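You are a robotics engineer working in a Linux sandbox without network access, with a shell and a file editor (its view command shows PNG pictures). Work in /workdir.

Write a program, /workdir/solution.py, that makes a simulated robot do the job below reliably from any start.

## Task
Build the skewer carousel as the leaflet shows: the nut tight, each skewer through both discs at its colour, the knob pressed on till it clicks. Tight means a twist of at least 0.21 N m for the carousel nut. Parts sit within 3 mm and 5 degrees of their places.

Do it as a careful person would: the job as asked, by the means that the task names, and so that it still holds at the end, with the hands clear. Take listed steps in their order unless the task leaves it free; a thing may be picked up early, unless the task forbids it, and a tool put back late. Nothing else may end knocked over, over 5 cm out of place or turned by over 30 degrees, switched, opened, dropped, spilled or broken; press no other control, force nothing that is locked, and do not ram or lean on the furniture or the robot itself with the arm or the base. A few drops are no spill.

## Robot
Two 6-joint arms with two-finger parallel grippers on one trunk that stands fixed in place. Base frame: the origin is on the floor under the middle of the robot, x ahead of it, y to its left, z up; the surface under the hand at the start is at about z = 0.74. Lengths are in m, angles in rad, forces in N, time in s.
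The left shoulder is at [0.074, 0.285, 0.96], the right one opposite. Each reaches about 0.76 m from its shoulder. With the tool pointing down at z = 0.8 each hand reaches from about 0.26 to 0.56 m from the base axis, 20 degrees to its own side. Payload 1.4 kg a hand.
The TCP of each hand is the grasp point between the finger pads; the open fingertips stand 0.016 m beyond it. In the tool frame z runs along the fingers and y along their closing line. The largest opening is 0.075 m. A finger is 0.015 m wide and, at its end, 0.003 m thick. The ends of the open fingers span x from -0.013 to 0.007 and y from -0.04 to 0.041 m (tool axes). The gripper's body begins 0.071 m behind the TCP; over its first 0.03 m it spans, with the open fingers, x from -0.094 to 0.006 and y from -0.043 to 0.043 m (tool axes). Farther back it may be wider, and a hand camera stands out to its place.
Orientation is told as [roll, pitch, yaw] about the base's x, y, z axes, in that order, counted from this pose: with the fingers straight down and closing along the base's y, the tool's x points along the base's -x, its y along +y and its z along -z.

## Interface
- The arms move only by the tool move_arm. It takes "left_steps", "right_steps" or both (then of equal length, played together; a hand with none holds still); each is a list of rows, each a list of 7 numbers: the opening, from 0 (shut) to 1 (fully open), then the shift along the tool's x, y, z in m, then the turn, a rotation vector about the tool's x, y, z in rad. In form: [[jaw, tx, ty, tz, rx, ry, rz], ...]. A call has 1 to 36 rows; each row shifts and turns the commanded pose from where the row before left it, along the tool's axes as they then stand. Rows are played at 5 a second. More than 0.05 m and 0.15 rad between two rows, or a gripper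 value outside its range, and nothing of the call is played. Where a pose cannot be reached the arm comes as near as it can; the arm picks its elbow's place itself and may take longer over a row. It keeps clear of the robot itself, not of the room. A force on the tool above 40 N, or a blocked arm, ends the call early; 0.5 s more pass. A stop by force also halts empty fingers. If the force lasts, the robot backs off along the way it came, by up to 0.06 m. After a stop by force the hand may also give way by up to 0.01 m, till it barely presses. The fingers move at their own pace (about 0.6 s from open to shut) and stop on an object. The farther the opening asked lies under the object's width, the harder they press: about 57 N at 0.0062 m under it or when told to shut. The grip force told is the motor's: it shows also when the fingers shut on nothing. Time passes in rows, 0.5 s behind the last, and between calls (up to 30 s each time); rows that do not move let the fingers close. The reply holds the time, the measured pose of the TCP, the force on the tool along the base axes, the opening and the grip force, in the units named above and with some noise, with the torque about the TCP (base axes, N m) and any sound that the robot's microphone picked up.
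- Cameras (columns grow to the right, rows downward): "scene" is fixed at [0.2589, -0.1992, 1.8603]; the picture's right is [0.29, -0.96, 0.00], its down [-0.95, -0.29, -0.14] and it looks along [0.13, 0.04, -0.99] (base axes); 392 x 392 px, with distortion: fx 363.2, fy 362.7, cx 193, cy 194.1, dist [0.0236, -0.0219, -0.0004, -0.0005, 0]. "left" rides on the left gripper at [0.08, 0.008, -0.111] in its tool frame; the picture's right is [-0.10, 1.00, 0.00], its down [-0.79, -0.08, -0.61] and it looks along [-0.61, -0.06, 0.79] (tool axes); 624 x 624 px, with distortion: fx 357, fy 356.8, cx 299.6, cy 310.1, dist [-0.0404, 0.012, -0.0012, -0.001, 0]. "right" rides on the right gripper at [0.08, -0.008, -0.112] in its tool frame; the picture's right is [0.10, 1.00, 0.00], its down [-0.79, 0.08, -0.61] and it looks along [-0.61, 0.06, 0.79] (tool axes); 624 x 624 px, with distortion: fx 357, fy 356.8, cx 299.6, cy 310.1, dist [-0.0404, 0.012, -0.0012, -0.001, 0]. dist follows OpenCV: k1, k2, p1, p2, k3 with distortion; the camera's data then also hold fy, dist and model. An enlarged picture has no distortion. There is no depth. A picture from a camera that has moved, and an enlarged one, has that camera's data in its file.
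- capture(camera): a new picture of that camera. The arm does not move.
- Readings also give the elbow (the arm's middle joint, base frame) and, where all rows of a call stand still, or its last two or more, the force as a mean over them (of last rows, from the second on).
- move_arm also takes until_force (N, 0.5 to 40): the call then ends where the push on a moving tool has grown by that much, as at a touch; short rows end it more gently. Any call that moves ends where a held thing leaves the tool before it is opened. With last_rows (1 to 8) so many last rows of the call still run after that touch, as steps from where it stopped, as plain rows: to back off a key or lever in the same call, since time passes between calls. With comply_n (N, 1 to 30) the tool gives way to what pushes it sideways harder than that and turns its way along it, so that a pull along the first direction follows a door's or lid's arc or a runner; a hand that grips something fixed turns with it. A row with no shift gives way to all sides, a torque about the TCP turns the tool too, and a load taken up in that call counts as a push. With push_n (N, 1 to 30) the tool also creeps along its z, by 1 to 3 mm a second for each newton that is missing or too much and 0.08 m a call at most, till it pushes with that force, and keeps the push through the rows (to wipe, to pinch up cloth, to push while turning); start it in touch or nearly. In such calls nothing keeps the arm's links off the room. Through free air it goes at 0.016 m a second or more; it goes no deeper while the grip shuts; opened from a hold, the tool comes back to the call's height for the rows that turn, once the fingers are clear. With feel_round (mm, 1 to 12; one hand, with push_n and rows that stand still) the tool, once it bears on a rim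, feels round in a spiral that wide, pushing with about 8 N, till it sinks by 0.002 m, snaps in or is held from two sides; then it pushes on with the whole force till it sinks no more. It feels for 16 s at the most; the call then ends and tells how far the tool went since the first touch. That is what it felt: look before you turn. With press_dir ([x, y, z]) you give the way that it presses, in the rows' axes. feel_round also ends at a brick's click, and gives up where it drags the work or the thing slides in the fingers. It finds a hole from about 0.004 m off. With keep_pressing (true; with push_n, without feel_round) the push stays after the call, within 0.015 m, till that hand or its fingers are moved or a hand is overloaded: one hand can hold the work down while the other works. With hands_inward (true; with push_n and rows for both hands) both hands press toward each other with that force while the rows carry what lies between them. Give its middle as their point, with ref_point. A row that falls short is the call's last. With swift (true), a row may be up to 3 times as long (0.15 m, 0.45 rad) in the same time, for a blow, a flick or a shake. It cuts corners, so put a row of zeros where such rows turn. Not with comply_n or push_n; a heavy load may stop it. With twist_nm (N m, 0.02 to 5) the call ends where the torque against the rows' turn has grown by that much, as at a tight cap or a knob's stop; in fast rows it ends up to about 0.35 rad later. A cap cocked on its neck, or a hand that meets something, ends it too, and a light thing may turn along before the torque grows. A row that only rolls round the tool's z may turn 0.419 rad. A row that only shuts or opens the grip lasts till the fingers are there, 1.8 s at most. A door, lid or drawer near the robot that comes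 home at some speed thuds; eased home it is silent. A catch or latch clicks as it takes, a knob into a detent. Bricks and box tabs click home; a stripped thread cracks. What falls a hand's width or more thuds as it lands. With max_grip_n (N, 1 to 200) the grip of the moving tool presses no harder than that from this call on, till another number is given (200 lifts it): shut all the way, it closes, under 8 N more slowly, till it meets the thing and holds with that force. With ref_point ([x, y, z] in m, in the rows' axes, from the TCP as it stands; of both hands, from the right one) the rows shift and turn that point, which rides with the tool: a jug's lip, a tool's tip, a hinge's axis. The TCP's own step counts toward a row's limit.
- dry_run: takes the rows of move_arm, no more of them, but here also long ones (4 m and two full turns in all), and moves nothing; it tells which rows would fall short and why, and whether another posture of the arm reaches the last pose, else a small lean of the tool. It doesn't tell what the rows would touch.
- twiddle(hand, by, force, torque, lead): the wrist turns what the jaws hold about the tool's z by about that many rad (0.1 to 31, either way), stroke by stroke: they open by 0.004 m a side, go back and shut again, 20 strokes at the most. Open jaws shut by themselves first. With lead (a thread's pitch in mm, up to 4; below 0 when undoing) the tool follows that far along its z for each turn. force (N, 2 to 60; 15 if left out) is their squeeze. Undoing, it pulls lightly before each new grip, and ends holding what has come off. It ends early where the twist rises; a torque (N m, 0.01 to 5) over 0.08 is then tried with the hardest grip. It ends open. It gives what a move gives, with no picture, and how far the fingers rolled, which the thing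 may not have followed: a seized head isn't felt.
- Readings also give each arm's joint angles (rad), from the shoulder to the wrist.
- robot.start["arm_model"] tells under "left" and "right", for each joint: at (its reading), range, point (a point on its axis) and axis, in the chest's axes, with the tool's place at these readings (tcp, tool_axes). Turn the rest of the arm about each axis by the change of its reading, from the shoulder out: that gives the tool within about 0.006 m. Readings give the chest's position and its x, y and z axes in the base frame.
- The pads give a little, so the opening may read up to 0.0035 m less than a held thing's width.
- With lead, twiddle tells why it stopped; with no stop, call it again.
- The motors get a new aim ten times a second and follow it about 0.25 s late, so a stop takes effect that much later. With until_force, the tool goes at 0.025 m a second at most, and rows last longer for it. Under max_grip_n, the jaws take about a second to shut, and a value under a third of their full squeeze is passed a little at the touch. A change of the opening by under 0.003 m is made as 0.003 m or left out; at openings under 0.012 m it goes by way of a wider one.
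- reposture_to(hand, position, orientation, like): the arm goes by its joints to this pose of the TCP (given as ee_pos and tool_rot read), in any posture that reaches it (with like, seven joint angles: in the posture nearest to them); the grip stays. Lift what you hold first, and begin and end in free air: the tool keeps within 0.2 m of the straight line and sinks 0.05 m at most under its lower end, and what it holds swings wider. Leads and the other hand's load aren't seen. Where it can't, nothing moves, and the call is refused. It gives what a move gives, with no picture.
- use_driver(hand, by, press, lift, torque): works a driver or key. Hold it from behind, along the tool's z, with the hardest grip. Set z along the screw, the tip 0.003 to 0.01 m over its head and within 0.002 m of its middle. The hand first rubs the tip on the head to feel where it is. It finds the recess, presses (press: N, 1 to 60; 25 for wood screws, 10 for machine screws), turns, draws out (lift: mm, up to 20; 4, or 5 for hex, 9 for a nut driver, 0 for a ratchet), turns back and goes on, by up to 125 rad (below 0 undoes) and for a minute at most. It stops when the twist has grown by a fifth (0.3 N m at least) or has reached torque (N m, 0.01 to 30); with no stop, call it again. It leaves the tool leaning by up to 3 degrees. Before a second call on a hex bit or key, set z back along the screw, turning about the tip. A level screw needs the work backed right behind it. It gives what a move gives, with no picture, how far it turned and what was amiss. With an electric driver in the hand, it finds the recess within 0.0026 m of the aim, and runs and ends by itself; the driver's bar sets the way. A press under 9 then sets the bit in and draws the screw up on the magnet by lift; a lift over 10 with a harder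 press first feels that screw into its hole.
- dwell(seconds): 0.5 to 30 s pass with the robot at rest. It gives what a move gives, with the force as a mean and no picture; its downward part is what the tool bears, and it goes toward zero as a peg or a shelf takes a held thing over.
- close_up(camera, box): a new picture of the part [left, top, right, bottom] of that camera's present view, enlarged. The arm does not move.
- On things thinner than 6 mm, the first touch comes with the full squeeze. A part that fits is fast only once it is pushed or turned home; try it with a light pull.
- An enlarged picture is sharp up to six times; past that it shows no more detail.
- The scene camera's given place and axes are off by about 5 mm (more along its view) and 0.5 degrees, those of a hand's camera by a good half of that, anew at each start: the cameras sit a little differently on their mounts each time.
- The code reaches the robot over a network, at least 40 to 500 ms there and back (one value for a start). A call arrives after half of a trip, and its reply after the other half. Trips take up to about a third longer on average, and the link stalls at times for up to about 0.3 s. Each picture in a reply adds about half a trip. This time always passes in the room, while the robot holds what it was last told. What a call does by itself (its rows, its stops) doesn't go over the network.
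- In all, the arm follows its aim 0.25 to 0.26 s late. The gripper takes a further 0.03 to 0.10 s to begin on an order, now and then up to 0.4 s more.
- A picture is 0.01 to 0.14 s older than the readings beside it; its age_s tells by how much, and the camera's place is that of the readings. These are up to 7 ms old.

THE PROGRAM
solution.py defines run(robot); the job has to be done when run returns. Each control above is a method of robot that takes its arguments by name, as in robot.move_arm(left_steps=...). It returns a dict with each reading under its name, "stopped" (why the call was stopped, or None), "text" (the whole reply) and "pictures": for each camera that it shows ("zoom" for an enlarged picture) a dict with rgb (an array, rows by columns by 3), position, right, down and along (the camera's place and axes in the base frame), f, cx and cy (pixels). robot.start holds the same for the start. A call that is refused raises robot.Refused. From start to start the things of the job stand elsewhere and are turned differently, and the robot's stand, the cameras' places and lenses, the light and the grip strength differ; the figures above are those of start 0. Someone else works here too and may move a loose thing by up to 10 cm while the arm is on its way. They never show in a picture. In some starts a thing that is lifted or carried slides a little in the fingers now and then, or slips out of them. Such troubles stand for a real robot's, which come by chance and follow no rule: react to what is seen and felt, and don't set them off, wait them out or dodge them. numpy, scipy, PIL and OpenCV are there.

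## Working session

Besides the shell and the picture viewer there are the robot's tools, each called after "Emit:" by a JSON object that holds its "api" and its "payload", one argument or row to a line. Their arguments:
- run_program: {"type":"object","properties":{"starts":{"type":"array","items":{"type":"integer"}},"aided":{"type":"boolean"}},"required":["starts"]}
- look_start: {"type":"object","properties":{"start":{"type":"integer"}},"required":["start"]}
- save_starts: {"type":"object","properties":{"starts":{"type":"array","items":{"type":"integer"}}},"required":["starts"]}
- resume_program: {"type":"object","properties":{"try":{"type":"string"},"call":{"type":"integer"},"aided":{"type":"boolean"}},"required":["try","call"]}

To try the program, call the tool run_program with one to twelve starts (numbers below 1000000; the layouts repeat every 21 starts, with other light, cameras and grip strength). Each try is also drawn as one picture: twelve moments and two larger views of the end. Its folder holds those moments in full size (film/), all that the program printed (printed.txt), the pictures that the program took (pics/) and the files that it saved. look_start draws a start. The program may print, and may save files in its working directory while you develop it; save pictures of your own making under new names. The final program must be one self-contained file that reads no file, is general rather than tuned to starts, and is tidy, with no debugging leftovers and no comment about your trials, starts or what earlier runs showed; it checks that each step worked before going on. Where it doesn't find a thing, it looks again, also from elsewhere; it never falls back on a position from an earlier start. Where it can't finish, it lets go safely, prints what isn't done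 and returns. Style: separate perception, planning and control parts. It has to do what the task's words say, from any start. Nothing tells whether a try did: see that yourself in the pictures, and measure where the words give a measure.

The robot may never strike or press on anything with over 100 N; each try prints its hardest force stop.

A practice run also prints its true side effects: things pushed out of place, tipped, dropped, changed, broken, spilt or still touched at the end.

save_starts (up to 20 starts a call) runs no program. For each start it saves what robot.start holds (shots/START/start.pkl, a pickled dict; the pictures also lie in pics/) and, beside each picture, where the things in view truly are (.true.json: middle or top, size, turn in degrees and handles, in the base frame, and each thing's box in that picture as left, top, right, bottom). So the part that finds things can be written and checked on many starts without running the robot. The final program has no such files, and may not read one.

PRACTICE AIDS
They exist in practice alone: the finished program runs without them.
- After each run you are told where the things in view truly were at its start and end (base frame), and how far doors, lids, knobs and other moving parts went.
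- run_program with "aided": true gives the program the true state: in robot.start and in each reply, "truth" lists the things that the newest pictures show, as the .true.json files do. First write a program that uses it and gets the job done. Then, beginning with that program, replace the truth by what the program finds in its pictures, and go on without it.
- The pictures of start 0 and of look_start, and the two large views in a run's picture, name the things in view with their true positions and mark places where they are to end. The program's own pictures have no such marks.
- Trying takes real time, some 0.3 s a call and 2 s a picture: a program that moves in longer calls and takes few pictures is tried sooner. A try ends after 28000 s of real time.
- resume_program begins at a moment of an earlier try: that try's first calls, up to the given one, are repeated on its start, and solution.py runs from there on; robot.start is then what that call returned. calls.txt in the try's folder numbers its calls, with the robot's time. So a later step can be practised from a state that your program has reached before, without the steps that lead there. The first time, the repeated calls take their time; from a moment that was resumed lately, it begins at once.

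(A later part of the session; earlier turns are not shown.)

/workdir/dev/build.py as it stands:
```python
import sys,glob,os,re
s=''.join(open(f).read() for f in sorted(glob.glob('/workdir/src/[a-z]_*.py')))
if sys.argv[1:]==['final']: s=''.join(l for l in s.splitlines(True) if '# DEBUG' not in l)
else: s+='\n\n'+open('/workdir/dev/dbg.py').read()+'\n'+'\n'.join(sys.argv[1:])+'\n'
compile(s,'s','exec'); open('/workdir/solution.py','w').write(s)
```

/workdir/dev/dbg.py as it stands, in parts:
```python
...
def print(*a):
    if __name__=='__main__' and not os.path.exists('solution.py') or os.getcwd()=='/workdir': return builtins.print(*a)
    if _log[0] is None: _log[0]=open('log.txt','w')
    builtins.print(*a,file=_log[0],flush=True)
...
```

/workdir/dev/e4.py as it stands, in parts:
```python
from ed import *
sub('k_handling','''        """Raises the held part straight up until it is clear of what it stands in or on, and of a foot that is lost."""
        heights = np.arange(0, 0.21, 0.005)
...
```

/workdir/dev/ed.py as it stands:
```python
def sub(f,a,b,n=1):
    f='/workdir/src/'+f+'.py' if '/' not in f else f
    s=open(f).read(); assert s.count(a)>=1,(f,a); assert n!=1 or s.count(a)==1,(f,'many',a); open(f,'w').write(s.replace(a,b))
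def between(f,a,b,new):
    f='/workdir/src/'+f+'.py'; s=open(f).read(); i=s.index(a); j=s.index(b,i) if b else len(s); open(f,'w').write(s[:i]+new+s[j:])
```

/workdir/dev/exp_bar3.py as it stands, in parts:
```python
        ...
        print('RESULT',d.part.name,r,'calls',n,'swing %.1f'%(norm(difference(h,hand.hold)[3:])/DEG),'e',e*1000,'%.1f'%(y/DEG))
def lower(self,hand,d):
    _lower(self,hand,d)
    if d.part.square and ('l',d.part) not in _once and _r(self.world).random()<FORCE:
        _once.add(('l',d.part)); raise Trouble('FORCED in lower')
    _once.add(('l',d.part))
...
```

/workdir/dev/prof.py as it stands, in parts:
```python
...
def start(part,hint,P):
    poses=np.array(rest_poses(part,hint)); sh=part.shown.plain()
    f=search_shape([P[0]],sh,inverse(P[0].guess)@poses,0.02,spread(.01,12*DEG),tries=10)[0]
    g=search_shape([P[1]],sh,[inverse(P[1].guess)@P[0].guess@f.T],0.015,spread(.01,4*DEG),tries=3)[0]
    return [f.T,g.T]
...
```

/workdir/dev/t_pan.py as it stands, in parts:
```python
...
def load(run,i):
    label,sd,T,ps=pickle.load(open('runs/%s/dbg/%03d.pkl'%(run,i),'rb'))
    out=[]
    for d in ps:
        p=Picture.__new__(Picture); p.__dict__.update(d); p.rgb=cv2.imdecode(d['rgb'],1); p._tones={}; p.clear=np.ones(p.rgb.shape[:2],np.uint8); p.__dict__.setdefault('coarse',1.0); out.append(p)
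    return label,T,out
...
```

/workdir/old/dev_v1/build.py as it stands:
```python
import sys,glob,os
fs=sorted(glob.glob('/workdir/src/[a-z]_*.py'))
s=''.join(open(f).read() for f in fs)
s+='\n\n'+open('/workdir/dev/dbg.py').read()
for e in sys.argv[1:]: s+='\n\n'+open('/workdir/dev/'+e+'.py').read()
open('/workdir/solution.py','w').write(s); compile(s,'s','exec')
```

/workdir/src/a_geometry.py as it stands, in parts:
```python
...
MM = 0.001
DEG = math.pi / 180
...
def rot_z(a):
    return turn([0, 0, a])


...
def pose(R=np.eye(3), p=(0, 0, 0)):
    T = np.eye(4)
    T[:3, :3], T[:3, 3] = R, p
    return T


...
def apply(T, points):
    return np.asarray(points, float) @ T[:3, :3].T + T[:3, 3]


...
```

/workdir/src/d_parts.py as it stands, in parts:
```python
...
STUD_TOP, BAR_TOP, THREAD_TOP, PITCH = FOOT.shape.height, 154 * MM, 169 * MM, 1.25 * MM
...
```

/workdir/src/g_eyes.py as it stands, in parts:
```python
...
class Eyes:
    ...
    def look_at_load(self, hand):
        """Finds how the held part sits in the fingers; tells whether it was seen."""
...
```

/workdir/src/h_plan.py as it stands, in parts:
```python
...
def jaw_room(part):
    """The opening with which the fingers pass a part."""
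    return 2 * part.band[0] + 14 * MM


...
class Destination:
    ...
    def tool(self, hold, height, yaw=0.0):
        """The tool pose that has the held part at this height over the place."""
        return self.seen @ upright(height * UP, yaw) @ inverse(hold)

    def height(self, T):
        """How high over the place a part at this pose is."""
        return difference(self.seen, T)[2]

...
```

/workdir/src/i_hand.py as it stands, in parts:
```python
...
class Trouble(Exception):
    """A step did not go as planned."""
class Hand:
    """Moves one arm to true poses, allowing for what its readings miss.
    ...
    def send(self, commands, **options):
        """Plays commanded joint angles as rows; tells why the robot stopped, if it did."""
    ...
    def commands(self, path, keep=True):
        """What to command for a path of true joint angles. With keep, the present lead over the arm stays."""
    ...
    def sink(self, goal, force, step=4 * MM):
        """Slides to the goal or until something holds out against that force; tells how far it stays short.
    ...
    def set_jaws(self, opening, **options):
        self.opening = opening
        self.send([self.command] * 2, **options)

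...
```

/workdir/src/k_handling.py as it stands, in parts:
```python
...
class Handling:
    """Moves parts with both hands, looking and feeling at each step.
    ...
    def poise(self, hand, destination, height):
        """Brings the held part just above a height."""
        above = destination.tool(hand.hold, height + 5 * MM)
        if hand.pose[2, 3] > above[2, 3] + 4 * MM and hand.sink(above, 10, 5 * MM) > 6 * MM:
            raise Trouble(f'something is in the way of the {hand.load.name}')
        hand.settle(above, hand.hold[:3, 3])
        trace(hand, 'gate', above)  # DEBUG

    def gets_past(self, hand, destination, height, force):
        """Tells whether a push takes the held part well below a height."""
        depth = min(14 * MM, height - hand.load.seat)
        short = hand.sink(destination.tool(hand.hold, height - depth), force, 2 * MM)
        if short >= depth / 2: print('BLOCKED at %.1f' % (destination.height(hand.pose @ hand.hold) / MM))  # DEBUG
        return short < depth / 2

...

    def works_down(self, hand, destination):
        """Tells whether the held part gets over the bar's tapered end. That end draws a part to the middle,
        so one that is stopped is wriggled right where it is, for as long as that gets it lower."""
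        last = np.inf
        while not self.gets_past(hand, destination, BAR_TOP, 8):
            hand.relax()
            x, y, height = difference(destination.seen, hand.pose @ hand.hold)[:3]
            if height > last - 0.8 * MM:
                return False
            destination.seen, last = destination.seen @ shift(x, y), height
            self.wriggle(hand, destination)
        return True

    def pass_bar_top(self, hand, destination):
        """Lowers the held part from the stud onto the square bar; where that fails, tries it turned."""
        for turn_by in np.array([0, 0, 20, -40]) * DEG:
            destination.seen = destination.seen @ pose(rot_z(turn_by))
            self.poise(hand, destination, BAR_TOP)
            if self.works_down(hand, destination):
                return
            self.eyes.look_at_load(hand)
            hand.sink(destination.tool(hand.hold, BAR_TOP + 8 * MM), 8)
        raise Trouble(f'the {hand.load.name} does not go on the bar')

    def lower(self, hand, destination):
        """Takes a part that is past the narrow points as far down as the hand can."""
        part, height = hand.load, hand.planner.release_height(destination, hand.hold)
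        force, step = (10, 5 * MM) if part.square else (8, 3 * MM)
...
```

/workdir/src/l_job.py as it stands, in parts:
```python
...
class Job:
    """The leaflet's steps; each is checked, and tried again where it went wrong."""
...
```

```bash
cd /workdir && awk '/^DONE 2 /{f=1} /^RESULT short/{f=0} f' runs/066_start2107/log.txt | grep -av "travel off" | awk '/wriggle/{printf "%s:%s/%s ", $4, $(NF-2), ""; next} {print}' | cut -c1-420 | tail -62
```

```text
    c221 l shut off [ 1.  -0.3 -0.4] rot 0.3 F [-0.6 -0.1  0.8] Mz 0.04 gap 28.5
  [74 c223 l] load short spacer 0.93 tilt 0.7 err [-10.5   5.3  -0.1] yaw 0.2 true tilt 0 change [0.1 0.9 0.9] [0.  0.2 0. ]
  [75 c226 l] look foot 0.68 tilt 0.3 err [-7.8  3.6  1.5] yaw -0.9 true tilt 0 change [0.1 0.4 1.6] [-0.1 -0.1 -1.5]
  [76 c227 l] load short spacer 0.90 tilt 0.5 err [-7.   3.3  0.6] yaw 0.2 true tilt 0 change [-0.1  0.  -0.1] [ 0. -0.  0.]
    c228 l sink off [-2.5  1.6 -0.7] rot 0.5 F [-0.1 -0.8  1.4] Mz 0.02 gap 28.5
    c232 l gate off [ 0.7 -0.5  0.7] rot 0.4 F [ 0.2 -0.9 -0.1] Mz 0.00 gap 28.5
    c233 l sink off [-1.2  1.2  0.6] rot 0.2 F [0.4 0.1 0.5] Mz -0.04 gap 28.5
    c234 l sink off [-0.4 -0.7 -0.7] rot 0.3 F [0.8 0.5 1.1] Mz -0.04 gap 28.5
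    c237 l gate off [ 0.3 -0.3 -0.1] rot 0.3 F [ 0.4 -0.3 -1.7] Mz -0.02 gap 28.5
    c238 l sink off [ 0.8 -0.8 16.5] rot 0.8 F [-0.1 -1.5  1.4] Mz 0.00 gap 28.5 STOP
    c239 l sink off [ 0.9 -1.7 15.7] rot 0.6 F [-2.1  2.  -0.2] Mz 0.03 gap 28.5 STOP
BLOCKED at 155.7
9:-0.07/ 10:-0.08/ 11:-0.16/ 12:-0.12/ 13:-0.17/ 14:-0.10/ 15:-0.11/ 16:-0.08/ 15:0.02/ 14:0.02/ 13:0.03/ 12:0.03/ 11:0.02/ 10:0.05/ 9:0.07/ 8:0.02/     c257 l sink off [-0.9 -0.1 14.2] rot 0.6 F [-2.5  1.8  1.2] Mz 0.00 gap 28.5 STOP
    c258 l sink off [-0.3 -0.6 15.1] rot 0.5 F [-1.9  0.6  0.9] Mz 0.03 gap 28.5 STOP
BLOCKED at 155.1
7:-0.01/ 6:0.07/ 5:0.00/ 4:-0.01/     c264 l sink off [-0.6 -0.4 13.2] rot 0.1 F [-2.3  2.7  1. ] Mz -0.02 gap 28.5 STOP
    c265 l sink off [-0.5 -0.3 13.3] rot 0.4 F [-1.8  2.  -1.5] Mz 0.01 gap 28.5 STOP
BLOCKED at 153.3
  [77 c267 l] load short spacer 0.81 tilt 0.6 err [-8.1  2.7 -0.1] yaw 0.2 true tilt 1 change [-0.1  0.1  0. ] [0.1 0.2 0.1]
    c268 l sink off [-0.8  1.7 -3.5] rot 0.7 F [-0.2 -0.8 -1.3] Mz 0.00 gap 28.5
    c269 l sink off [-1.   0.6 -0.4] rot 0.2 F [ 1.3  0.7 -2.2] Mz -0.04 gap 28.5
    c273 l gate off [ 0.3  0.5 -1.2] rot 0.1 F [-0.3 -0.7 -1.1] Mz -0.02 gap 28.5
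    c274 l sink off [ 0.1  0.4 14.2] rot 0.2 F [-2.3  0.3 -0.1] Mz -0.01 gap 28.5 STOP
    c275 l sink off [-0.1  0.2 13.4] rot 0.3 F [-3.2  1.7  1.1] Mz -0.03 gap 28.5 STOP
BLOCKED at 153.4
9:-0.12/ 10:-0.17/ 11:-0.26/ 10:0.03/ 9:-0.04/ 8:-0.02/ 7:0.05/ 6:0.12/ 5:0.17/ 4:0.21/ 3:0.22/ 2:0.25/ 1:0.27/ 2:0.07/ 3:0.04/ 4:-0.01/ 5:-0.02/ 6:-0.02/ 7:-0.04/ 8:-0.08/ 9:-0.11/ 10:-0.19/ 11:-0.21/ 12:-0.20/     c301 l sink off [ 1.3 -0.2 14.3] rot 0.8 F [-6.   4.8  4.6] Mz -0.06 gap 28.5 STOP
    c302 l sink off [ 0.9 -0.7 14.7] rot 0.7 F [-3.7  2.9  3.1] Mz -0.01 gap 28.5 STOP
BLOCKED at 154.7
  [78 c304 l] load short spacer 0.75 tilt 0.8 err [-8.   2.8  0.2] yaw 0.4 true tilt 1 change [-0.1  0.   0. ] [0.3 0.4 0.1]
    c305 l sink off [-0.2  0.3 -3.9] rot 0.8 F [ 1.3 -1.4 -1. ] Mz 0.01 gap 28.5
    c306 l sink off [-0.5 -0.2  0.5] rot 0.4 F [ 2.  -2.2 -0.9] Mz 0.00 gap 28.5
    c309 l gate off [-0.3  0.3 -0.3] rot 0.2 F [-0.8  0.4  0.8] Mz 0.00 gap 28.5
    c310 l sink off [ 1.1  1.2 17. ] rot 0.9 F [-1.8  1.7  0.8] Mz 0.03 gap 28.5 STOP
    c311 l sink off [ 1.   1.5 16.8] rot 1.2 F [-1.9  1.  -0.8] Mz 0.00 gap 28.5 STOP
BLOCKED at 156.8
7:0.02/ 6:0.01/ 5:0.09/ 4:0.05/ 3:0.08/     c318 l sink off [-0.1  0.7 15.8] rot 0.8 F [-4.3  2.   2.2] Mz 0.01 gap 28.5 STOP
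    c319 l sink off [-0.  -0.1 16.6] rot 0.3 F [-3.1  1.9 -1. ] Mz 0.02 gap 28.5 STOP
BLOCKED at 156.6
9:-0.08/ 10:-0.08/ 11:-0.10/ 12:-0.04/ 13:-0.08/ 14:-0.07/ 15:-0.06/ 16:-0.07/ 15:0.01/ 14:0.03/ 13:0.06/ 12:0.04/ 11:0.11/ 10:0.05/ 9:0.06/ 8:0.07/ 7:0.05/ 6:0.07/ 5:0.03/ 4:0.03/ 3:0.02/ 2:0.06/ 1:0.02/     c344 l sink off [ 0.5  0.7 14.3] rot 0.5 F [-3.8  1.7  1.7] Mz -0.01 gap 28.3 STOP
    c345 l sink off [ 0.6  1.  14.1] rot 0.7 F [-3.5  1.3  4.5] Mz -0.02 gap 28.3 STOP
BLOCKED at 154.1
9:-0.12/ 10:-0.16/ 11:-0.10/ 12:-0.11/ 13:-0.12/ 14:-0.10/ 15:-0.16/ 16:-0.09/ 15:0.04/ 14:0.04/ 13:0.03/ 12:0.04/ 11:0.01/ 10:0.05/ 9:0.03/ 8:0.03/ 7:0.00/ 6:0.04/ 5:-0.01/ 4:0.03/ 3:0.03/     c368 l sink off [ 0.  -1.  13.4] rot 0.2 F [-3.4  3.5  3.1] Mz -0.05 gap 28.3 STOP
    c369 l sink off [-0.1 -0.8 13.3] rot 0.3 F [-3.1  1.7  2. ] Mz -0.04 gap 28.3 STOP
BLOCKED at 153.3
7:0.00/ 6:0.03/ 5:0.13/ 4:0.17/ 3:0.27/ 4:0.06/ 5:0.02/ 6:-0.01/ 7:-0.07/ 8:-0.10/ 9:-0.18/ 10:-0.21/ 11:-0.24/ 12:-0.19/ 13:-0.19/ 14:-0.15/ 15:-0.14/ 16:-0.14/ 15:0.06/ 14:0.01/ 13:0.04/ 12:0.04/ 11:0.00/ 10:0.01/     c395 l sink off [ 0.   0.8 13.2] rot 0.8 F [-4.3  3.   6.1] Mz -0.04 gap 28.3 STOP
    c396 l sink off [ 0.6  0.7 13.9] rot 0.9 F [-5.1  3.3  2.1] Mz -0.04 gap 28.3 STOP
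BLOCKED at 154.0
  [79 c398 l] load short spacer 0.73 tilt 0.8 err [-7.1  3.8  0.4] yaw 0.2 true tilt 1 change [-0.3  0.2  0. ] [ 0.7  1.1 -0. ]
    c399 l sink off [ 0.1 -0.1 -3.2] rot 0.5 F [-0.7 -0.5 -3.2] Mz 0.03 gap 28.3
    c400 l sink off [-0.6  0.8  0.2] rot 0.4 F [ 3.  -3.4 -0.8] Mz 0.03 gap 28.3
    c402 l gate off [0.3 0.  0.2] rot 0.5 F [0.  0.9 0.3] Mz 0.06 gap 28.3
    c403 l sink off [-0.2 -0.2 16.5] rot 0.5 F [-0.3  2.3  1.7] Mz 0.02 gap 28.3 STOP
    c404 l sink off [-0.4 -0.4 16.5] rot 0.3 F [-3.1  2.6 -0.3] Mz 0.01 gap 28.3 STOP
BLOCKED at 156.5
7:0.05/ 6:0.06/ 5:0.06/ 4:0.07/ 3:0.03/ 2:0.03/ 1:0.06/ 0:0.01/ 1:0.01/ 2:-0.04/ 3:0.00/ 4:0.00/ 5:0.01/ 6:0.00/ 7:-0.06/ 8:-0.02/ 9:0.00/ 10:-0.04/ 11:0.00/ 12:-0.02/ 13:-0.02/ 14:-0.03/ 15:-0.01/ 16:0.01/     c430 l sink off [ 0.  -0.  14.9] rot 0.5 F [-3.3  3.6  3.1] Mz 0.03 gap 28.3 STOP
    c431 l sink off [ 0.1 -1.1 15.9] rot 0.2 F [-3.1  3.9  4. ] Mz 0.02 gap 28.3 STOP
BLOCKED at 155.9
9:0.03/ 10:0.01/ 11:0.07/ 12:0.06/ 13:0.05/ 14:0.04/ 15:0.06/ 16:0.06/ 15:0.15/ 14:0.19/     c443 l sink off [-0.6 -0.4 13.8] rot 0.2 F [-4.2  4.8  3.7] Mz 0.05 gap 28.3 STOP
    c444 l sink off [ 0.2 -0.6 14.5] rot 0.3 F [-5.8  4.7  5.3] Mz 0.11 gap 28.3 STOP
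BLOCKED at 154.5
9:0.09/ 10:0.06/ 11:0.04/ 12:0.06/ 13:0.08/ 14:0.07/ 15:0.03/ 16:0.00/     c454 l sink off [-0.3  0.8  0.9] rot 0.4 F [-0.8 -0.1  1.3] Mz 0.04 gap 28.3
  [80 c455 l] load short spacer 0.69 tilt 1.6 err [-10.   2.  -1.] yaw -0.8 true tilt 0 change [-0.3  0.2 -0.2] [0.9 1.4 0. ]
```

```bash
cd /workdir/dev && python3 - <<'EOF'
from ed import *
sub('k_handling','def works_down(self, hand, destination):','def works_down(self, hand, destination, force):')
sub('k_handling','while not self.gets_past(hand, destination, BAR_TOP, 8):','while not self.gets_past(hand, destination, BAR_TOP, force):')
between('k_handling','    def pass_bar_top(self, hand, destination):','    def lower(self','''    def pass_bar_top(self, hand, destination):
        """Lowers the held part from the stud onto the square bar. Where that fails, it tries again
        with a firmer push, and with the part turned if it has stayed high on the bar's corners."""
        for force, turn_by in ((8, 0), (12, 22), (12, -44), (12, 0)):
            self.poise(hand, destination, BAR_TOP)
            if self.works_down(hand, destination, force):
                return
            high = destination.height(hand.pose @ hand.hold) > BAR_TOP + 1.5 * MM
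            self.eyes.look_at_load(hand)
            hand.sink(destination.tool(hand.hold, BAR_TOP + 8 * MM), 8)
            destination.seen = destination.seen @ pose(rot_z(high * turn_by * DEG))
        raise Trouble(f'the {hand.load.name} does not go on the bar')

''')
EOF
cd /workdir && cat > dev/x_mid.py <<'EOF'
_put=Handling.put_in; _follow=Hand.follow; _arm=[None]; _mid={}; _run1=Job.run
def put(self,hand,d):
    _arm[0]=_mid.pop(d.part,None)
    try: _put(self,hand,d)
    finally: _arm[0]=None
def follow(self,path,keep=True,**o):
    if _arm[0] is None or self.load is None or keep: return _follow(self,path,keep,**o)
    share,_arm[0]=_arm[0],None; c=self.commands(path,keep); k=max(1,int(share*len(c)))
    self.send(c[:k]); p=apply(self.pose@self.hold,self.load.middle); print('FORCED DROP',self.load.name,'share %.2f at'%share,p/MM)
    opening=self.opening; self.set_jaws(jaw_room(self.load)-6*MM); self.set_jaws(0); self.command=self.read_joints; self.sure=False
    return 'FORCED: the held thing left the tool'
def run1(self):
    rng=np.random.default_rng(int(abs(self.robot.start['right_ee_pos'][1]*1e4+self.robot.start['left_ee_pos'][0]*1e5))+SEED)
    for k in rng.choice(len(DROPS),N_MID,replace=False): _mid[DROPS[k]]=rng.uniform(*SHARE)
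    _run1(self)
Handling.put_in=put; Hand.follow=follow; Job.run=run1
EOF
python3 dev/build.py "$(cat dev/exp_bar3.py)" "$(cat dev/x_mid.py)" FORCE=0 "SWING={}" "DROPS=STACK+[NUT]" N_MID=3 "SHARE=(0.25,0.75)" SEED=0 STOP_AT=8 MAX_FAILS=9 && python3 -c "import solution"
```

```text
(no output)
```

Emit:
{"api": "run_program", "payload": {
  "starts": [2107,23,35,38,44],
  "aided": true
}}

```text
start 2107: the program ran to its end; ended at 1116 s after 430 calls; force stops 0; side effects: none; picture: runs/068_start2107/film.png
truly, at the start (base frame, m): carousel foot middle [0.529, 0.033, 0.835], turned 177.0 degrees; drip pan middle [0.379, -0.23, 0.758], turned 176.0 degrees; short spacer middle [0.387, 0.381, 0.756], turned 154.0 degrees; silver skewer disc middle [0.538, 0.248, 0.758], turned -90.0 degrees; long spacer middle [0.608, 0.383, 0.778], turned -157.0 degrees; black skewer disc middle [0.372, 0.248, 0.758], turned -90.0 degrees; brass collar middle [0.346, 0.447, 0.751], turned -115.0 degrees; red skewer middle [0.348, -0.343, 0.809], turned -95.0 degrees; green skewer middle [0.419, -0.35, 0.809], turned -95.0 degrees; red skewer middle [0.384, -0.347, 0.809], turned -95.0 degrees; green skewer middle [0.527, -0.36, 0.809], turned -95.0 degrees; red skewer middle [0.455, -0.353, 0.809], turned -95.0 degrees; green skewer middle [0.563, -0.364, 0.809], turned -95.0 degrees; red skewer middle [0.491, -0.357, 0.809], turned -95.0 degrees; green skewer middle [0.599, -0.367, 0.809], turned -95.0 degrees; carousel nut middle [0.555, -0.151, 0.755], turned -13.0 degrees
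truly, at the end (base frame, m): carousel foot middle [0.405, 0.009, 0.835], turned 177.0 degrees; drip pan middle [0.298, 0.123, 0.754], turned -86.0 degrees; short spacer middle [0.387, 0.381, 0.756], turned 154.0 degrees; silver skewer disc middle [0.538, 0.248, 0.758], turned -90.0 degrees; long spacer middle [0.609, 0.383, 0.778], turned -157.0 degrees; black skewer disc middle [0.372, 0.248, 0.758], turned -90.0 degrees; brass collar middle [0.346, 0.447, 0.751], turned -115.0 degrees; red skewer middle [0.348, -0.343, 0.809], turned -95.0 degrees; green skewer middle [0.42, -0.35, 0.809], turned -95.0 degrees; red skewer middle [0.384, -0.347, 0.809], turned -95.0 degrees; green skewer middle [0.527, -0.36, 0.809], turned -95.0 degrees; red skewer middle [0.455, -0.354, 0.809], turned -95.0 degrees; green skewer middle [0.563, -0.364, 0.809], turned -95.0 degrees; red skewer middle [0.491, -0.357, 0.809], turned -95.0 degrees; green skewer middle [0.599, -0.367, 0.809], turned -95.0 degrees; carousel nut middle [0.555, -0.151, 0.755], turned -13.0 degrees
steps done 1 fails 7 calls 430 real 579 cpu 172 MB 525

start 23: the program ran to its end; ended at 1437 s after 842 calls; force stops 0; side effects: none; picture: runs/068_start23/film.png
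truly, at the start (base frame, m): carousel foot middle [0.505, 0.136, 0.835], turned 6.0 degrees; drip pan middle [0.399, -0.089, 0.758], turned -90.0 degrees; short spacer middle [0.379, 0.47, 0.756], turned 173.0 degrees; silver skewer disc middle [0.525, 0.34, 0.758], turned -91.0 degrees; long spacer middle [0.6, 0.441, 0.778], turned -131.0 degrees; black skewer disc middle [0.359, 0.342, 0.758], turned -91.0 degrees; brass collar middle [0.348, 0.536, 0.752], turned 47.0 degrees; red skewer middle [0.337, -0.237, 0.809], turned -90.0 degrees; green skewer middle [0.409, -0.236, 0.809], turned -90.0 degrees; red skewer middle [0.373, -0.236, 0.809], turned -90.0 degrees; green skewer middle [0.517, -0.236, 0.809], turned -90.0 degrees; red skewer middle [0.445, -0.236, 0.809], turned -90.0 degrees; green skewer middle [0.553, -0.236, 0.809], turned -90.0 degrees; red skewer middle [0.481, -0.236, 0.809], turned -90.0 degrees; green skewer middle [0.589, -0.235, 0.809], turned -90.0 degrees; carousel nut middle [0.591, -0.054, 0.755], turned 143.0 degrees
truly, at the end (base frame, m): carousel foot middle [0.365, 0.107, 0.835], turned 4.0 degrees; drip pan middle [0.365, 0.107, 0.762], turned -85.0 degrees; short spacer middle [0.365, 0.107, 0.78], turned -176.0 degrees; silver skewer disc middle [0.365, 0.107, 0.798], turned -86.0 degrees; long spacer middle [0.365, 0.107, 0.838], turned -175.0 degrees; black skewer disc middle [0.365, 0.107, 0.878], turned -176.0 degrees; brass collar middle [0.366, 0.107, 0.898], turned -86.0 degrees; red skewer middle [0.337, -0.237, 0.809], turned -90.0 degrees; green skewer middle [0.409, -0.236, 0.809], turned -90.0 degrees; red skewer middle [0.373, -0.236, 0.809], turned -90.0 degrees; green skewer middle [0.517, -0.236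, 0.809], turned -90.0 degrees; red skewer middle [0.445, -0.236, 0.809], turned -90.0 degrees; green skewer middle [0.553, -0.236, 0.809], turned -90.0 degrees; red skewer middle [0.481, -0.236, 0.809], turned -90.0 degrees; green skewer middle [0.589, -0.235, 0.809], turned -90.0 degrees; carousel nut middle [0.365, 0.108, 0.917], turned 23.0 degrees
steps done 8 fails 5 calls 842 real 823 cpu 122 MB 528

start 35: the program ran to its end; ended at 925 s after 483 calls; force stops 0; side effects: carousel long is still touched; picture: runs/068_start35/film.png
truly, at the start (base frame, m): carousel foot middle [0.502, 0.141, 0.835], turned 7.0 degrees; drip pan middle [0.389, -0.091, 0.758], turned -85.0 degrees; short spacer middle [0.296, 0.502, 0.753], turned 77.0 degrees; silver skewer disc middle [0.555, 0.363, 0.758], turned -162.0 degrees; long spacer middle [0.592, 0.495, 0.778], turned -105.0 degrees; black skewer disc middle [0.382, 0.354, 0.758], turned -90.0 degrees; brass collar middle [0.367, 0.542, 0.754], turned 33.0 degrees; red skewer middle [0.339, -0.243, 0.809], turned -85.0 degrees; green skewer middle [0.411, -0.237, 0.809], turned -85.0 degrees; red skewer middle [0.375, -0.24, 0.809], turned -85.0 degrees; green skewer middle [0.518, -0.227, 0.809], turned -85.0 degrees; red skewer middle [0.446, -0.233, 0.809], turned -85.0 degrees; green skewer middle [0.554, -0.224, 0.809], turned -85.0 degrees; red skewer middle [0.482, -0.23, 0.809], turned -85.0 degrees; green skewer middle [0.59, -0.22, 0.809], turned -85.0 degrees; carousel nut middle [0.572, -0.057, 0.755], turned 1.0 degrees
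truly, at the end (base frame, m): carousel foot middle [0.371, 0.111, 0.835], turned 5.0 degrees; drip pan middle [0.371, 0.112, 0.762], turned -85.0 degrees; short spacer middle [0.371, 0.112, 0.78], turned -85.0 degrees; silver skewer disc middle [0.371, 0.112, 0.798], turned -175.0 degrees; long spacer middle [0.366, 0.109, 0.978], turned -85.0 degrees; black skewer disc middle [0.382, 0.354, 0.758], turned -90.0 degrees; brass collar middle [0.367, 0.542, 0.754], turned 33.0 degrees; red skewer middle [0.339, -0.243, 0.809], turned -85.0 degrees; green skewer middle [0.411, -0.237, 0.809], turned -85.0 degrees; red skewer middle [0.375, -0.24, 0.809], turned -85.0 degrees; green skewer middle [0.518, -0.227, 0.809], turned -85.0 degrees; red skewer middle [0.447, -0.233, 0.809], turned -85.0 degrees; green skewer middle [0.554, -0.224, 0.809], turned -85.0 degrees; red skewer middle [0.482, -0.23, 0.809], turned -85.0 degrees; green skewer middle [0.59, -0.22, 0.809], turned -85.0 degrees; carousel nut middle [0.572, -0.057, 0.755], turned 1.0 degrees
steps done 4 fails 9 calls 483 real 548 cpu 118 MB 535

start 38: the program ran to its end; ended at 942 s after 584 calls; force stops 0; side effects: none; picture: runs/068_start38/film.png
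truly, at the start (base frame, m): carousel foot middle [0.492, 0.147, 0.835], turned 180.0 degrees; drip pan middle [0.357, -0.097, 0.758], turned 83.0 degrees; short spacer middle [0.47, 0.533, 0.756], turned 42.0 degrees; silver skewer disc middle [0.561, 0.376, 0.758], turned -164.0 degrees; long spacer middle [0.582, 0.533, 0.778], turned -24.0 degrees; black skewer disc middle [0.376, 0.367, 0.758], turned -94.0 degrees; brass collar middle [0.402, 0.502, 0.755], turned -94.0 degrees; red skewer middle [0.358, -0.261, 0.809], turned -88.0 degrees; green skewer middle [0.43, -0.258, 0.809], turned -88.0 degrees; red skewer middle [0.394, -0.259, 0.809], turned -88.0 degrees; green skewer middle [0.538, -0.253, 0.809], turned -88.0 degrees; red skewer middle [0.466, -0.256, 0.809], turned -88.0 degrees; green skewer middle [0.574, -0.252, 0.809], turned -88.0 degrees; red skewer middle [0.502, -0.255, 0.809], turned -88.0 degrees; green skewer middle [0.61, -0.25, 0.809], turned -88.0 degrees; carousel nut middle [0.589, -0.047, 0.755], turned 66.0 degrees
truly, at the end (base frame, m): carousel foot middle [0.353, 0.088, 0.835], turned 180.0 degrees; drip pan middle [0.353, 0.088, 0.762], turned 90.0 degrees; silver skewer disc middle [0.353, 0.088, 0.798], turned -179.0 degrees; long spacer middle [0.353, 0.088, 0.838], turned -90.0 degrees; black skewer disc middle [0.353, 0.088, 0.878], turned 180.0 degrees; brass collar middle [0.353, 0.088, 0.895], turned 180.0 degrees; red skewer middle [0.358, -0.261, 0.809], turned -88.0 degrees; green skewer middle [0.43, -0.258, 0.809], turned -88.0 degrees; red skewer middle [0.394, -0.259, 0.809], turned -88.0 degrees; green skewer middle [0.538, -0.253, 0.809], turned -88.0 degrees; red skewer middle [0.466, -0.256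, 0.809], turned -88.0 degrees; green skewer middle [0.574, -0.252, 0.809], turned -88.0 degrees; red skewer middle [0.502, -0.255, 0.809], turned -88.0 degrees; green skewer middle [0.61, -0.25, 0.809], turned -88.0 degrees; carousel nut middle [0.353, 0.088, 0.917], turned 112.0 degrees; lifting knob middle [0.544, -0.127, 0.76], turned 40.0 degrees
steps done 8 fails 3 calls 584 real 552 cpu 112 MB 528

start 44: the program ran to its end; ended at 1018 s after 605 calls; force stops 0; side effects: none; picture: runs/068_start44/film.png
truly, at the start (base frame, m): carousel foot middle [0.505, 0.136, 0.835], turned 6.0 degrees; drip pan middle [0.399, -0.089, 0.758], turned -90.0 degrees; short spacer middle [0.379, 0.47, 0.756], turned 173.0 degrees; silver skewer disc middle [0.525, 0.34, 0.758], turned -91.0 degrees; long spacer middle [0.6, 0.441, 0.778], turned -131.0 degrees; black skewer disc middle [0.359, 0.342, 0.758], turned -91.0 degrees; brass collar middle [0.348, 0.536, 0.752], turned 47.0 degrees; red skewer middle [0.337, -0.237, 0.809], turned -90.0 degrees; green skewer middle [0.409, -0.236, 0.809], turned -90.0 degrees; red skewer middle [0.373, -0.236, 0.809], turned -90.0 degrees; green skewer middle [0.517, -0.236, 0.809], turned -90.0 degrees; red skewer middle [0.445, -0.236, 0.809], turned -90.0 degrees; green skewer middle [0.553, -0.236, 0.809], turned -90.0 degrees; red skewer middle [0.481, -0.236, 0.809], turned -90.0 degrees; green skewer middle [0.589, -0.235, 0.809], turned -90.0 degrees; carousel nut middle [0.591, -0.054, 0.755], turned 143.0 degrees
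truly, at the end (base frame, m): carousel foot middle [0.364, 0.104, 0.835], turned 5.0 degrees; drip pan middle [0.364, 0.104, 0.762], turned -85.0 degrees; short spacer middle [0.364, 0.104, 0.78], turned 95.0 degrees; silver skewer disc middle [0.364, 0.104, 0.798], turned -85.0 degrees; long spacer middle [0.6, 0.441, 0.778], turned -131.0 degrees; black skewer disc middle [0.359, 0.342, 0.758], turned -91.0 degrees; brass collar middle [0.348, 0.536, 0.752], turned 47.0 degrees; red skewer middle [0.337, -0.237, 0.809], turned -90.0 degrees; green skewer middle [0.409, -0.236, 0.809], turned -90.0 degrees; red skewer middle [0.373, -0.236, 0.809], turned -90.0 degrees; green skewer middle [0.517, -0.236, 0.809], turned -90.0 degrees; red skewer middle [0.445, -0.236, 0.809], turned -90.0 degrees; green skewer middle [0.553, -0.236, 0.809], turned -90.0 degrees; red skewer middle [0.481, -0.236, 0.809], turned -90.0 degrees; green skewer middle [0.589, -0.235, 0.809], turned -90.0 degrees; carousel nut middle [0.591, -0.054, 0.755], turned 143.0 degrees
steps done 3 fails 7 calls 605 real 574 cpu 106 MB 511
```

```bash
cd /workdir; ls runs | tail -8; for s in 35 44 2107 23; do echo "== $s"; grep -a "^RESULT\|^Trouble\|FORCED DROP\|at call\|^DONE" runs/068_start$s/log.txt | cut -c1-220; done
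```

```text
066_start37
066_start97
067_start97
068_start2107
068_start23
068_start35
068_start38
068_start44
== 35
DONE 1 find the parts call 121 t=344 real 241
FORCED DROP drip pan share 0.41 at [424.2  -1.5 908. ]
   HEARD thud at call 164 t=415
Trouble at "put the drip pan on": FORCED: the held thing left the tool
   at call 165 travel < put_in < put < install < attempt
RESULT drip pan ok calls 7 swing 1.8 e [1.6 0.2 0. ] 4.0
DONE 2 put the drip pan on call 220 t=512 real 303
RESULT short spacer ok calls 11 swing 3.2 e [ 1.2 -0.2  0. ] 5.2
DONE 3 put the short spacer on call 265 t=571 real 330
RESULT silver disc ok calls 53 swing 8.5 e [2.  1.7 0. ] -6.0
DONE 4 put the silver disc on call 348 t=656 real 377
FORCED DROP long spacer share 0.67 at [473.8 193.2 947.3]
   HEARD thud at call 361 t=680
Trouble at "put the long spacer on": FORCED: the held thing left the tool
   at call 362 travel < put_in < put < install < attempt
Trouble at "put the long spacer on": the foot is not where it was
   at call 396 sight < line_up < put_in < put < install < attempt
Trouble at "put the long spacer on": the foot is not where it was
   at call 421 sight < line_up < put_in < put < install < attempt
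Trouble at "put the long spacer on": there is no place for the long spacer
   at call 427 put_down < attempt
Trouble at "put the long spacer on": the foot is not where it was
   at call 450 sight < line_up < put_in < put < install < attempt
Trouble at "put the long spacer on": there is no place for the long spacer
   at call 456 put_down < attempt
Trouble at "put the long spacer on": the foot is not where it was
   at call 479 sight < line_up < put_in < put < install < attempt
Trouble at "withdraw": there is no place for the long spacer
   at call 483 put_down < withdraw < attempt
== 44
DONE 1 find the parts call 144 t=442 real 270
RESULT drip pan ok calls 15 swing 3.4 e [-2.5 -1.   0. ] -7.5
DONE 2 put the drip pan on call 216 t=550 real 309
RESULT short spacer ok calls 35 swing 0.9 e [-0.6  1.1  0. ] -7.0
DONE 3 put the short spacer on call 280 t=632 real 345
FORCED DROP silver disc share 0.62 at [442.7  92.8 962.9]
   HEARD thud at call 295 t=659
Trouble at "put the silver disc on": FORCED: the held thing left the tool
   at call 296 travel < put_in < put < install < attempt
RESULT silver disc ok calls 160 swing 22.6 e [-0.6  1.3  0. ] -4.5
Trouble at "put the silver disc on": out of reach
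   at call 577 slide < sink < lower < lower < put_in < put < install < attempt
Trouble at "put the silver disc on": no free route
   at call 582 travel < put_down < hand_over < make_ready < install < attempt
Trouble at "put the silver disc on": no free route
   at call 586 travel < put_down < attempt
Trouble at "put the silver disc on": no free route
   at call 590 travel < put_down < hand_over < make_ready < install < attempt
Trouble at "put the silver disc on": no free route
   at call 594 travel < put_down < attempt
   HEARD thud at call 600 t=1002
Trouble at "put the silver disc on": out of reach
   at call 600 slide < glide < leave < lift < come_free < recover < attempt
== 2107
DONE 1 find the parts call 119 t=394 real 252
FORCED DROP drip pan share 0.59 at [287.3 -90.1 972.2]
   HEARD thud at call 158 t=468
Trouble at "put the drip pan on": FORCED: the held thing left the tool
   at call 159 travel < put_in < put < install < attempt
   HEARD thud at call 196 t=558
Trouble at "put the drip pan on": stopped in row 23 (left hand): the held thing left the tool; the commanded pose is now the measured one
   at call 196 travel < put_in < put < install < attempt
Trouble at "put the drip pan on": no drip pan is to be seen
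   at call 244 need < install < attempt
Trouble at "put the drip pan on": no drip pan is to be seen
   at call 289 need < install < attempt
Trouble at "put the drip pan on": no drip pan is to be seen
   at call 334 need < install < attempt
Trouble at "put the drip pan on": no drip pan is to be seen
   at call 381 need < install < attempt
Trouble at "put the drip pan on": no drip pan is to be seen
   at call 426 need < install < attempt
== 23
DONE 1 find the parts call 129 t=428 real 250
RESULT drip pan ok calls 10 swing 2.8 e [ 1.2 -0.4  0. ] -5.5
DONE 2 put the drip pan on call 201 t=544 real 293
Trouble at "put the short spacer on": the short spacer is not where it was
   at call 204 sight < grip < pick_up < pick < install < attempt
RESULT short spacer ok calls 11 swing 0.1 e [0.8 1.7 0. ] -6.5
DONE 3 put the short spacer on call 254 t=632 real 330
RESULT silver disc ok calls 27 swing 4.3 e [0.5 2.8 0. ] -6.4
DONE 4 put the silver disc on call 316 t=718 real 369
FORCED DROP long spacer share 0.62 at [480.5 186.9 942.4]
   HEARD thud at call 331 t=748
Trouble at "put the long spacer on": FORCED: the held thing left the tool
   at call 332 travel < put_in < put < install < attempt
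RESULT long spacer ok calls 53 swing 8.6 e [0.9 2.7 0. ] -8.0
Trouble at "put the long spacer on": the long spacer sticks on its way down
   at call 537 lower < lower < put_in < put < install < attempt
RESULT long spacer ok calls 6 swing 0.1 e [0. 0. 0.] 0.0
DONE 5 put the long spacer on call 564 t=1044 real 559
RESULT black disc ok calls 11 swing 1.0 e [-0.2  1.1  0. ] 3.5
DONE 6 put the black disc on call 603 t=1102 real 599
FORCED DROP brass collar share 0.59 at [423.6 279.9 888.5]
   HEARD thud at call 617 t=1129
Trouble at "put the brass collar on": FORCED: the held thing left the tool
   at call 618 travel < put_in < put < install < attempt
RESULT brass collar ok calls 110 swing 15.4 e [1.5 1.  0. ] -7.3
DONE 7 put the brass collar on call 770 t=1321 real 757
FORCED DROP nut share 0.43 at [510.5   9.5 926.3]
   HEARD thud at call 786 t=1352
Trouble at "put the nut on": FORCED: the held thing left the tool
   at call 787 travel < put_in < put < install < attempt
DONE 8 put the nut on call 842 t=1436 real 823
```

```bash
cd /workdir; wc -l src/*.py; cat src/l_job.py
```

```text
   133 src/a_geometry.py
    74 src/b_arm.py
   337 src/c_fit.py
   178 src/d_parts.py
   189 src/e_map.py
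   154 src/f_search.py
   196 src/g_eyes.py
   428 src/h_plan.py
   187 src/i_hand.py
   178 src/j_scout.py
   440 src/k_handling.py
   182 src/l_job.py
  2676 total


# ======================================================================================
# The job
# ======================================================================================

class Job:
    """The leaflet's steps; each is checked, and tried again where it went wrong."""

    ATTEMPTS = 7

    def __init__(self, robot):
        self.robot, self.world = robot, Map(robot.start)
        self.hands = left, right = [Hand(robot, side, self.world) for side in ('left', 'right')]
        left.partner, right.partner = right, left
        self.foot = Thing(FOOT, level=TABLE)
        self.eyes = Eyes(robot, self.world)
        self.scout = Scout(self.world, self.eyes, self.hands, self.foot)
        self.handling = Handling(self.world, self.eyes, self.hands)
        self.destination, self.lower_yaw, self.done = None, 0.0, 0

    def steps(self):
        return ([('find the parts', self.survey)]
                + [(f'put the {part.name} on', self.install, part) for part in STACK + [NUT]]
                + [('tighten the nut', self.tighten), ('find the holes', self.find_holes)]
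                + [(f'put {part.name} {k + 1} in', self.install, part) for part in SKEWERS for k in range(4)]
                + [('put the knob on', self.install, KNOB), ('press the knob till it clicks', self.press_knob)])

    def survey(self):
        self.world.floor = BOARD + STUD_TOP
        for hand in self.hands:
            hand.rest()
            self.eyes.check_fingers(hand)
        self.scout.find([FOOT] + KIT)
        self.scout.need(FOOT)

    def fetch_foot(self):
        """Makes sure that the foot is in the map, and within easy reach of both arms."""
        self.scout.need(FOOT)
        if self.handling.holder is None:
            goal = handy_spot(self.world, self.foot, np.array([hand.linkage.base for hand in self.hands]))
            if goal is not None:
                self.handling.haul(self.foot, goal)

    def place_for(self, part):
        """The shaft; or, for a skewer, the farthest free hole of its colour."""
        if part not in SKEWERS:
            return np.eye(4)
        places = [skewer_place(hole, self.lower_yaw) for hole in range(SKEWERS.index(part), 8, 2)]
        free = [P for P in places if all(norm((P - T)[:2, 3]) > 0.02 for _, T in self.foot.riders)]
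        return max(free, key=lambda P: (self.foot.T @ P)[0, 3])

    def stuck(self, destination):
        """What the map has sitting over a place without having gone down to it."""
        place = self.foot.T @ destination.place
        return [thing for thing in self.world.things
                if thing.part is destination.part and norm((thing.T - place)[:2, 3]) < 0.015]

    def inspect(self, part, place, rise, hand=None):
        """Where a part sits on the foot, as seen by this hand or else from two other sides; None if not there."""
        for bearing in ([None] if hand else []) + [-30 * DEG, 30 * DEG]:
            if bearing is not None:
                middle = apply(self.foot.T @ place, UP * (rise + part.shape.height) / 2)
                hand = self.scout.face(middle, bearing, distance=0.24)
            self.handling.sight(hand, self.foot, 8 * MM)
            T = self.eyes.look_at_rider(hand, self.foot, part, place, min(rise, 8 * MM) if bearing is None else rise)
            if T is not None:
                return T
        return None

    def confirm(self, destination, hand=None):
        """Looks whether the part has gone to its place, and enters in the map where it is."""
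        part, home, riders = destination.part, destination.home, self.foot.riders
        self.foot.set_riders(riders + [(part, destination.place @ shift(z=home))])
        try:
            T = self.inspect(part, destination.place @ shift(z=home), destination.entry - home, hand)
        finally:
            self.foot.set_riders(riders)
        if T is None:
            destination.seen = None
            raise Trouble(f'the {part.name} is not at its place')
        height = difference(destination.place, T)[2]
        if height > home + (4 if part.square else 8) * MM:
            self.world.things.append(Thing(part, self.foot.T @ T))
            raise Trouble(f'the {part.name} sits too high')
        self.foot.set_riders(riders + [(part, destination.place @ shift(z=height if part is NUT else home))])

    def install(self, part):
        handling, hand = self.handling, None
        self.fetch_foot()
        destination = self.destination = self.destination or Destination(part, self.foot, self.place_for(part))
        stuck = self.stuck(destination)
        if handling.holder is not None or stuck or destination.seen is None:
            hand = handling.holder or handling.pick_up(stuck or self.scout.need(part), destination)
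            hand = handling.make_ready(hand, destination)
            handling.put_in(hand, destination)
        self.confirm(destination, hand)
        self.destination = None

    def measure_nut(self, hand=None):
        """Finds how high the nut sits."""
        T = self.inspect(NUT, shift(z=NUT.seat), THREAD_TOP + 8 * MM - NUT.seat, hand)
        if T is None:
            raise Trouble('the nut is not seen on the shaft')
        self.foot.set_riders(self.foot.riders[:-1] + [(NUT, shift(z=T[2, 3]))])
        return T[2, 3]

    def tighten(self):
        self.fetch_foot()
        seat = self.foot.T @ shift(z=NUT.seat)
        grasp, span, cost, hand = min(((*hand.planner.sweep(seat), hand) for hand in self.hands), key=lambda o: o[2])
        if np.isinf(cost):
            raise Trouble('no hand can turn the nut')
        print('sweep', hand.side, 'span %.0f lean %.0f cost %.1f' % (span / DEG, math.atan2(-grasp[2, 0], -grasp[2, 2]) / DEG, cost))  # DEBUG
        hand.opening = jaw_room(NUT)
        hand.travel(seat @ pose(rot_z(-span / 2)) @ grasp @ RETREAT)
        seen = self.handling.sight(hand, self.foot, 8 * MM, FOOT.detail)
        T = self.eyes.look_at_rider(hand, self.foot, NUT, shift(z=NUT.seat), THREAD_TOP + 8 * MM - NUT.seat)
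        screwing = Screwing(hand, seen, grasp, span, (self.foot.riders[-1][1] if T is None else T)[2, 3])
        hand.settle(screwing.tool(span / 2) @ shift(z=-0.025), within=1.5 * MM)
        hand.glide(screwing.tool(span / 2))
        try:
            screwing.swing_back()
            twist = screwing.run()
        finally:
            self.foot.set_riders(self.foot.riders[:-1] + [(NUT, shift(z=screwing.height))])
            self.world.loosen(self.foot, None, 2 * MM, 3 * DEG)
        self.handling.leave(hand, jaw_room(NUT))
        if self.measure_nut(hand) > NUT.seat + 2.5 * MM:
            raise Trouble('the nut binds above its seat')
        print(f'The nut is tight: {twist:.2f} N m.')

    def find_holes(self):
        """Measures how the lower disc is turned against the upper one."""
        self.scout.need(FOOT)
        T = self.inspect(SILVER_DISC, shift(z=SILVER_DISC.seat), 0.0)
        self.lower_yaw = 0.0 if T is None else yaw_of(T)

    def press_knob(self):
        if not self.handling.clicked:
            self.fetch_foot()
            self.handling.press(self.foot, KNOB.seat + KNOB.shape.height)
        if not self.handling.clicked:
            raise Trouble('the knob does not click')

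    def attempt(self, name, step, *arguments):
        """Tells whether the step could be done."""
        for k in range(self.ATTEMPTS):
            try:
                if k:
                    self.handling.recover()
                if k in (3, 5) and self.handling.holder is not None:
                    self.destination.seen = None
                    self.handling.put_down(self.handling.holder)
                step(*arguments)
                return True
            except (Trouble, self.robot.Refused, ValueError) as trouble:
                print(f'Trouble at "{name}": {trouble}')
                failed(self)  # DEBUG
        return False

    def withdraw(self):
        """Sets down what is still held and takes both hands away."""
        if self.handling.holder is not None:
            self.handling.put_down(self.handling.holder)
        for hand in sorted(self.hands, key=lambda hand: -gap(hand.pose, hand.planner.rest())):
            hand.rest()

    def run(self):
        steps = self.steps()
        while self.done < len(steps) and self.attempt(*steps[self.done]):
            self.done += 1
            progress(self, steps[self.done - 1][0])  # DEBUG
        if self.done < len(steps):
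            self.attempt('come free', self.handling.come_free)
        self.attempt('withdraw', self.withdraw)
        left = [step[0] for step in steps[self.done:]]
        print('Not done: ' + '; '.join(left) if left else 'The carousel is built.')


def run(robot):
    Job(robot).run()
```

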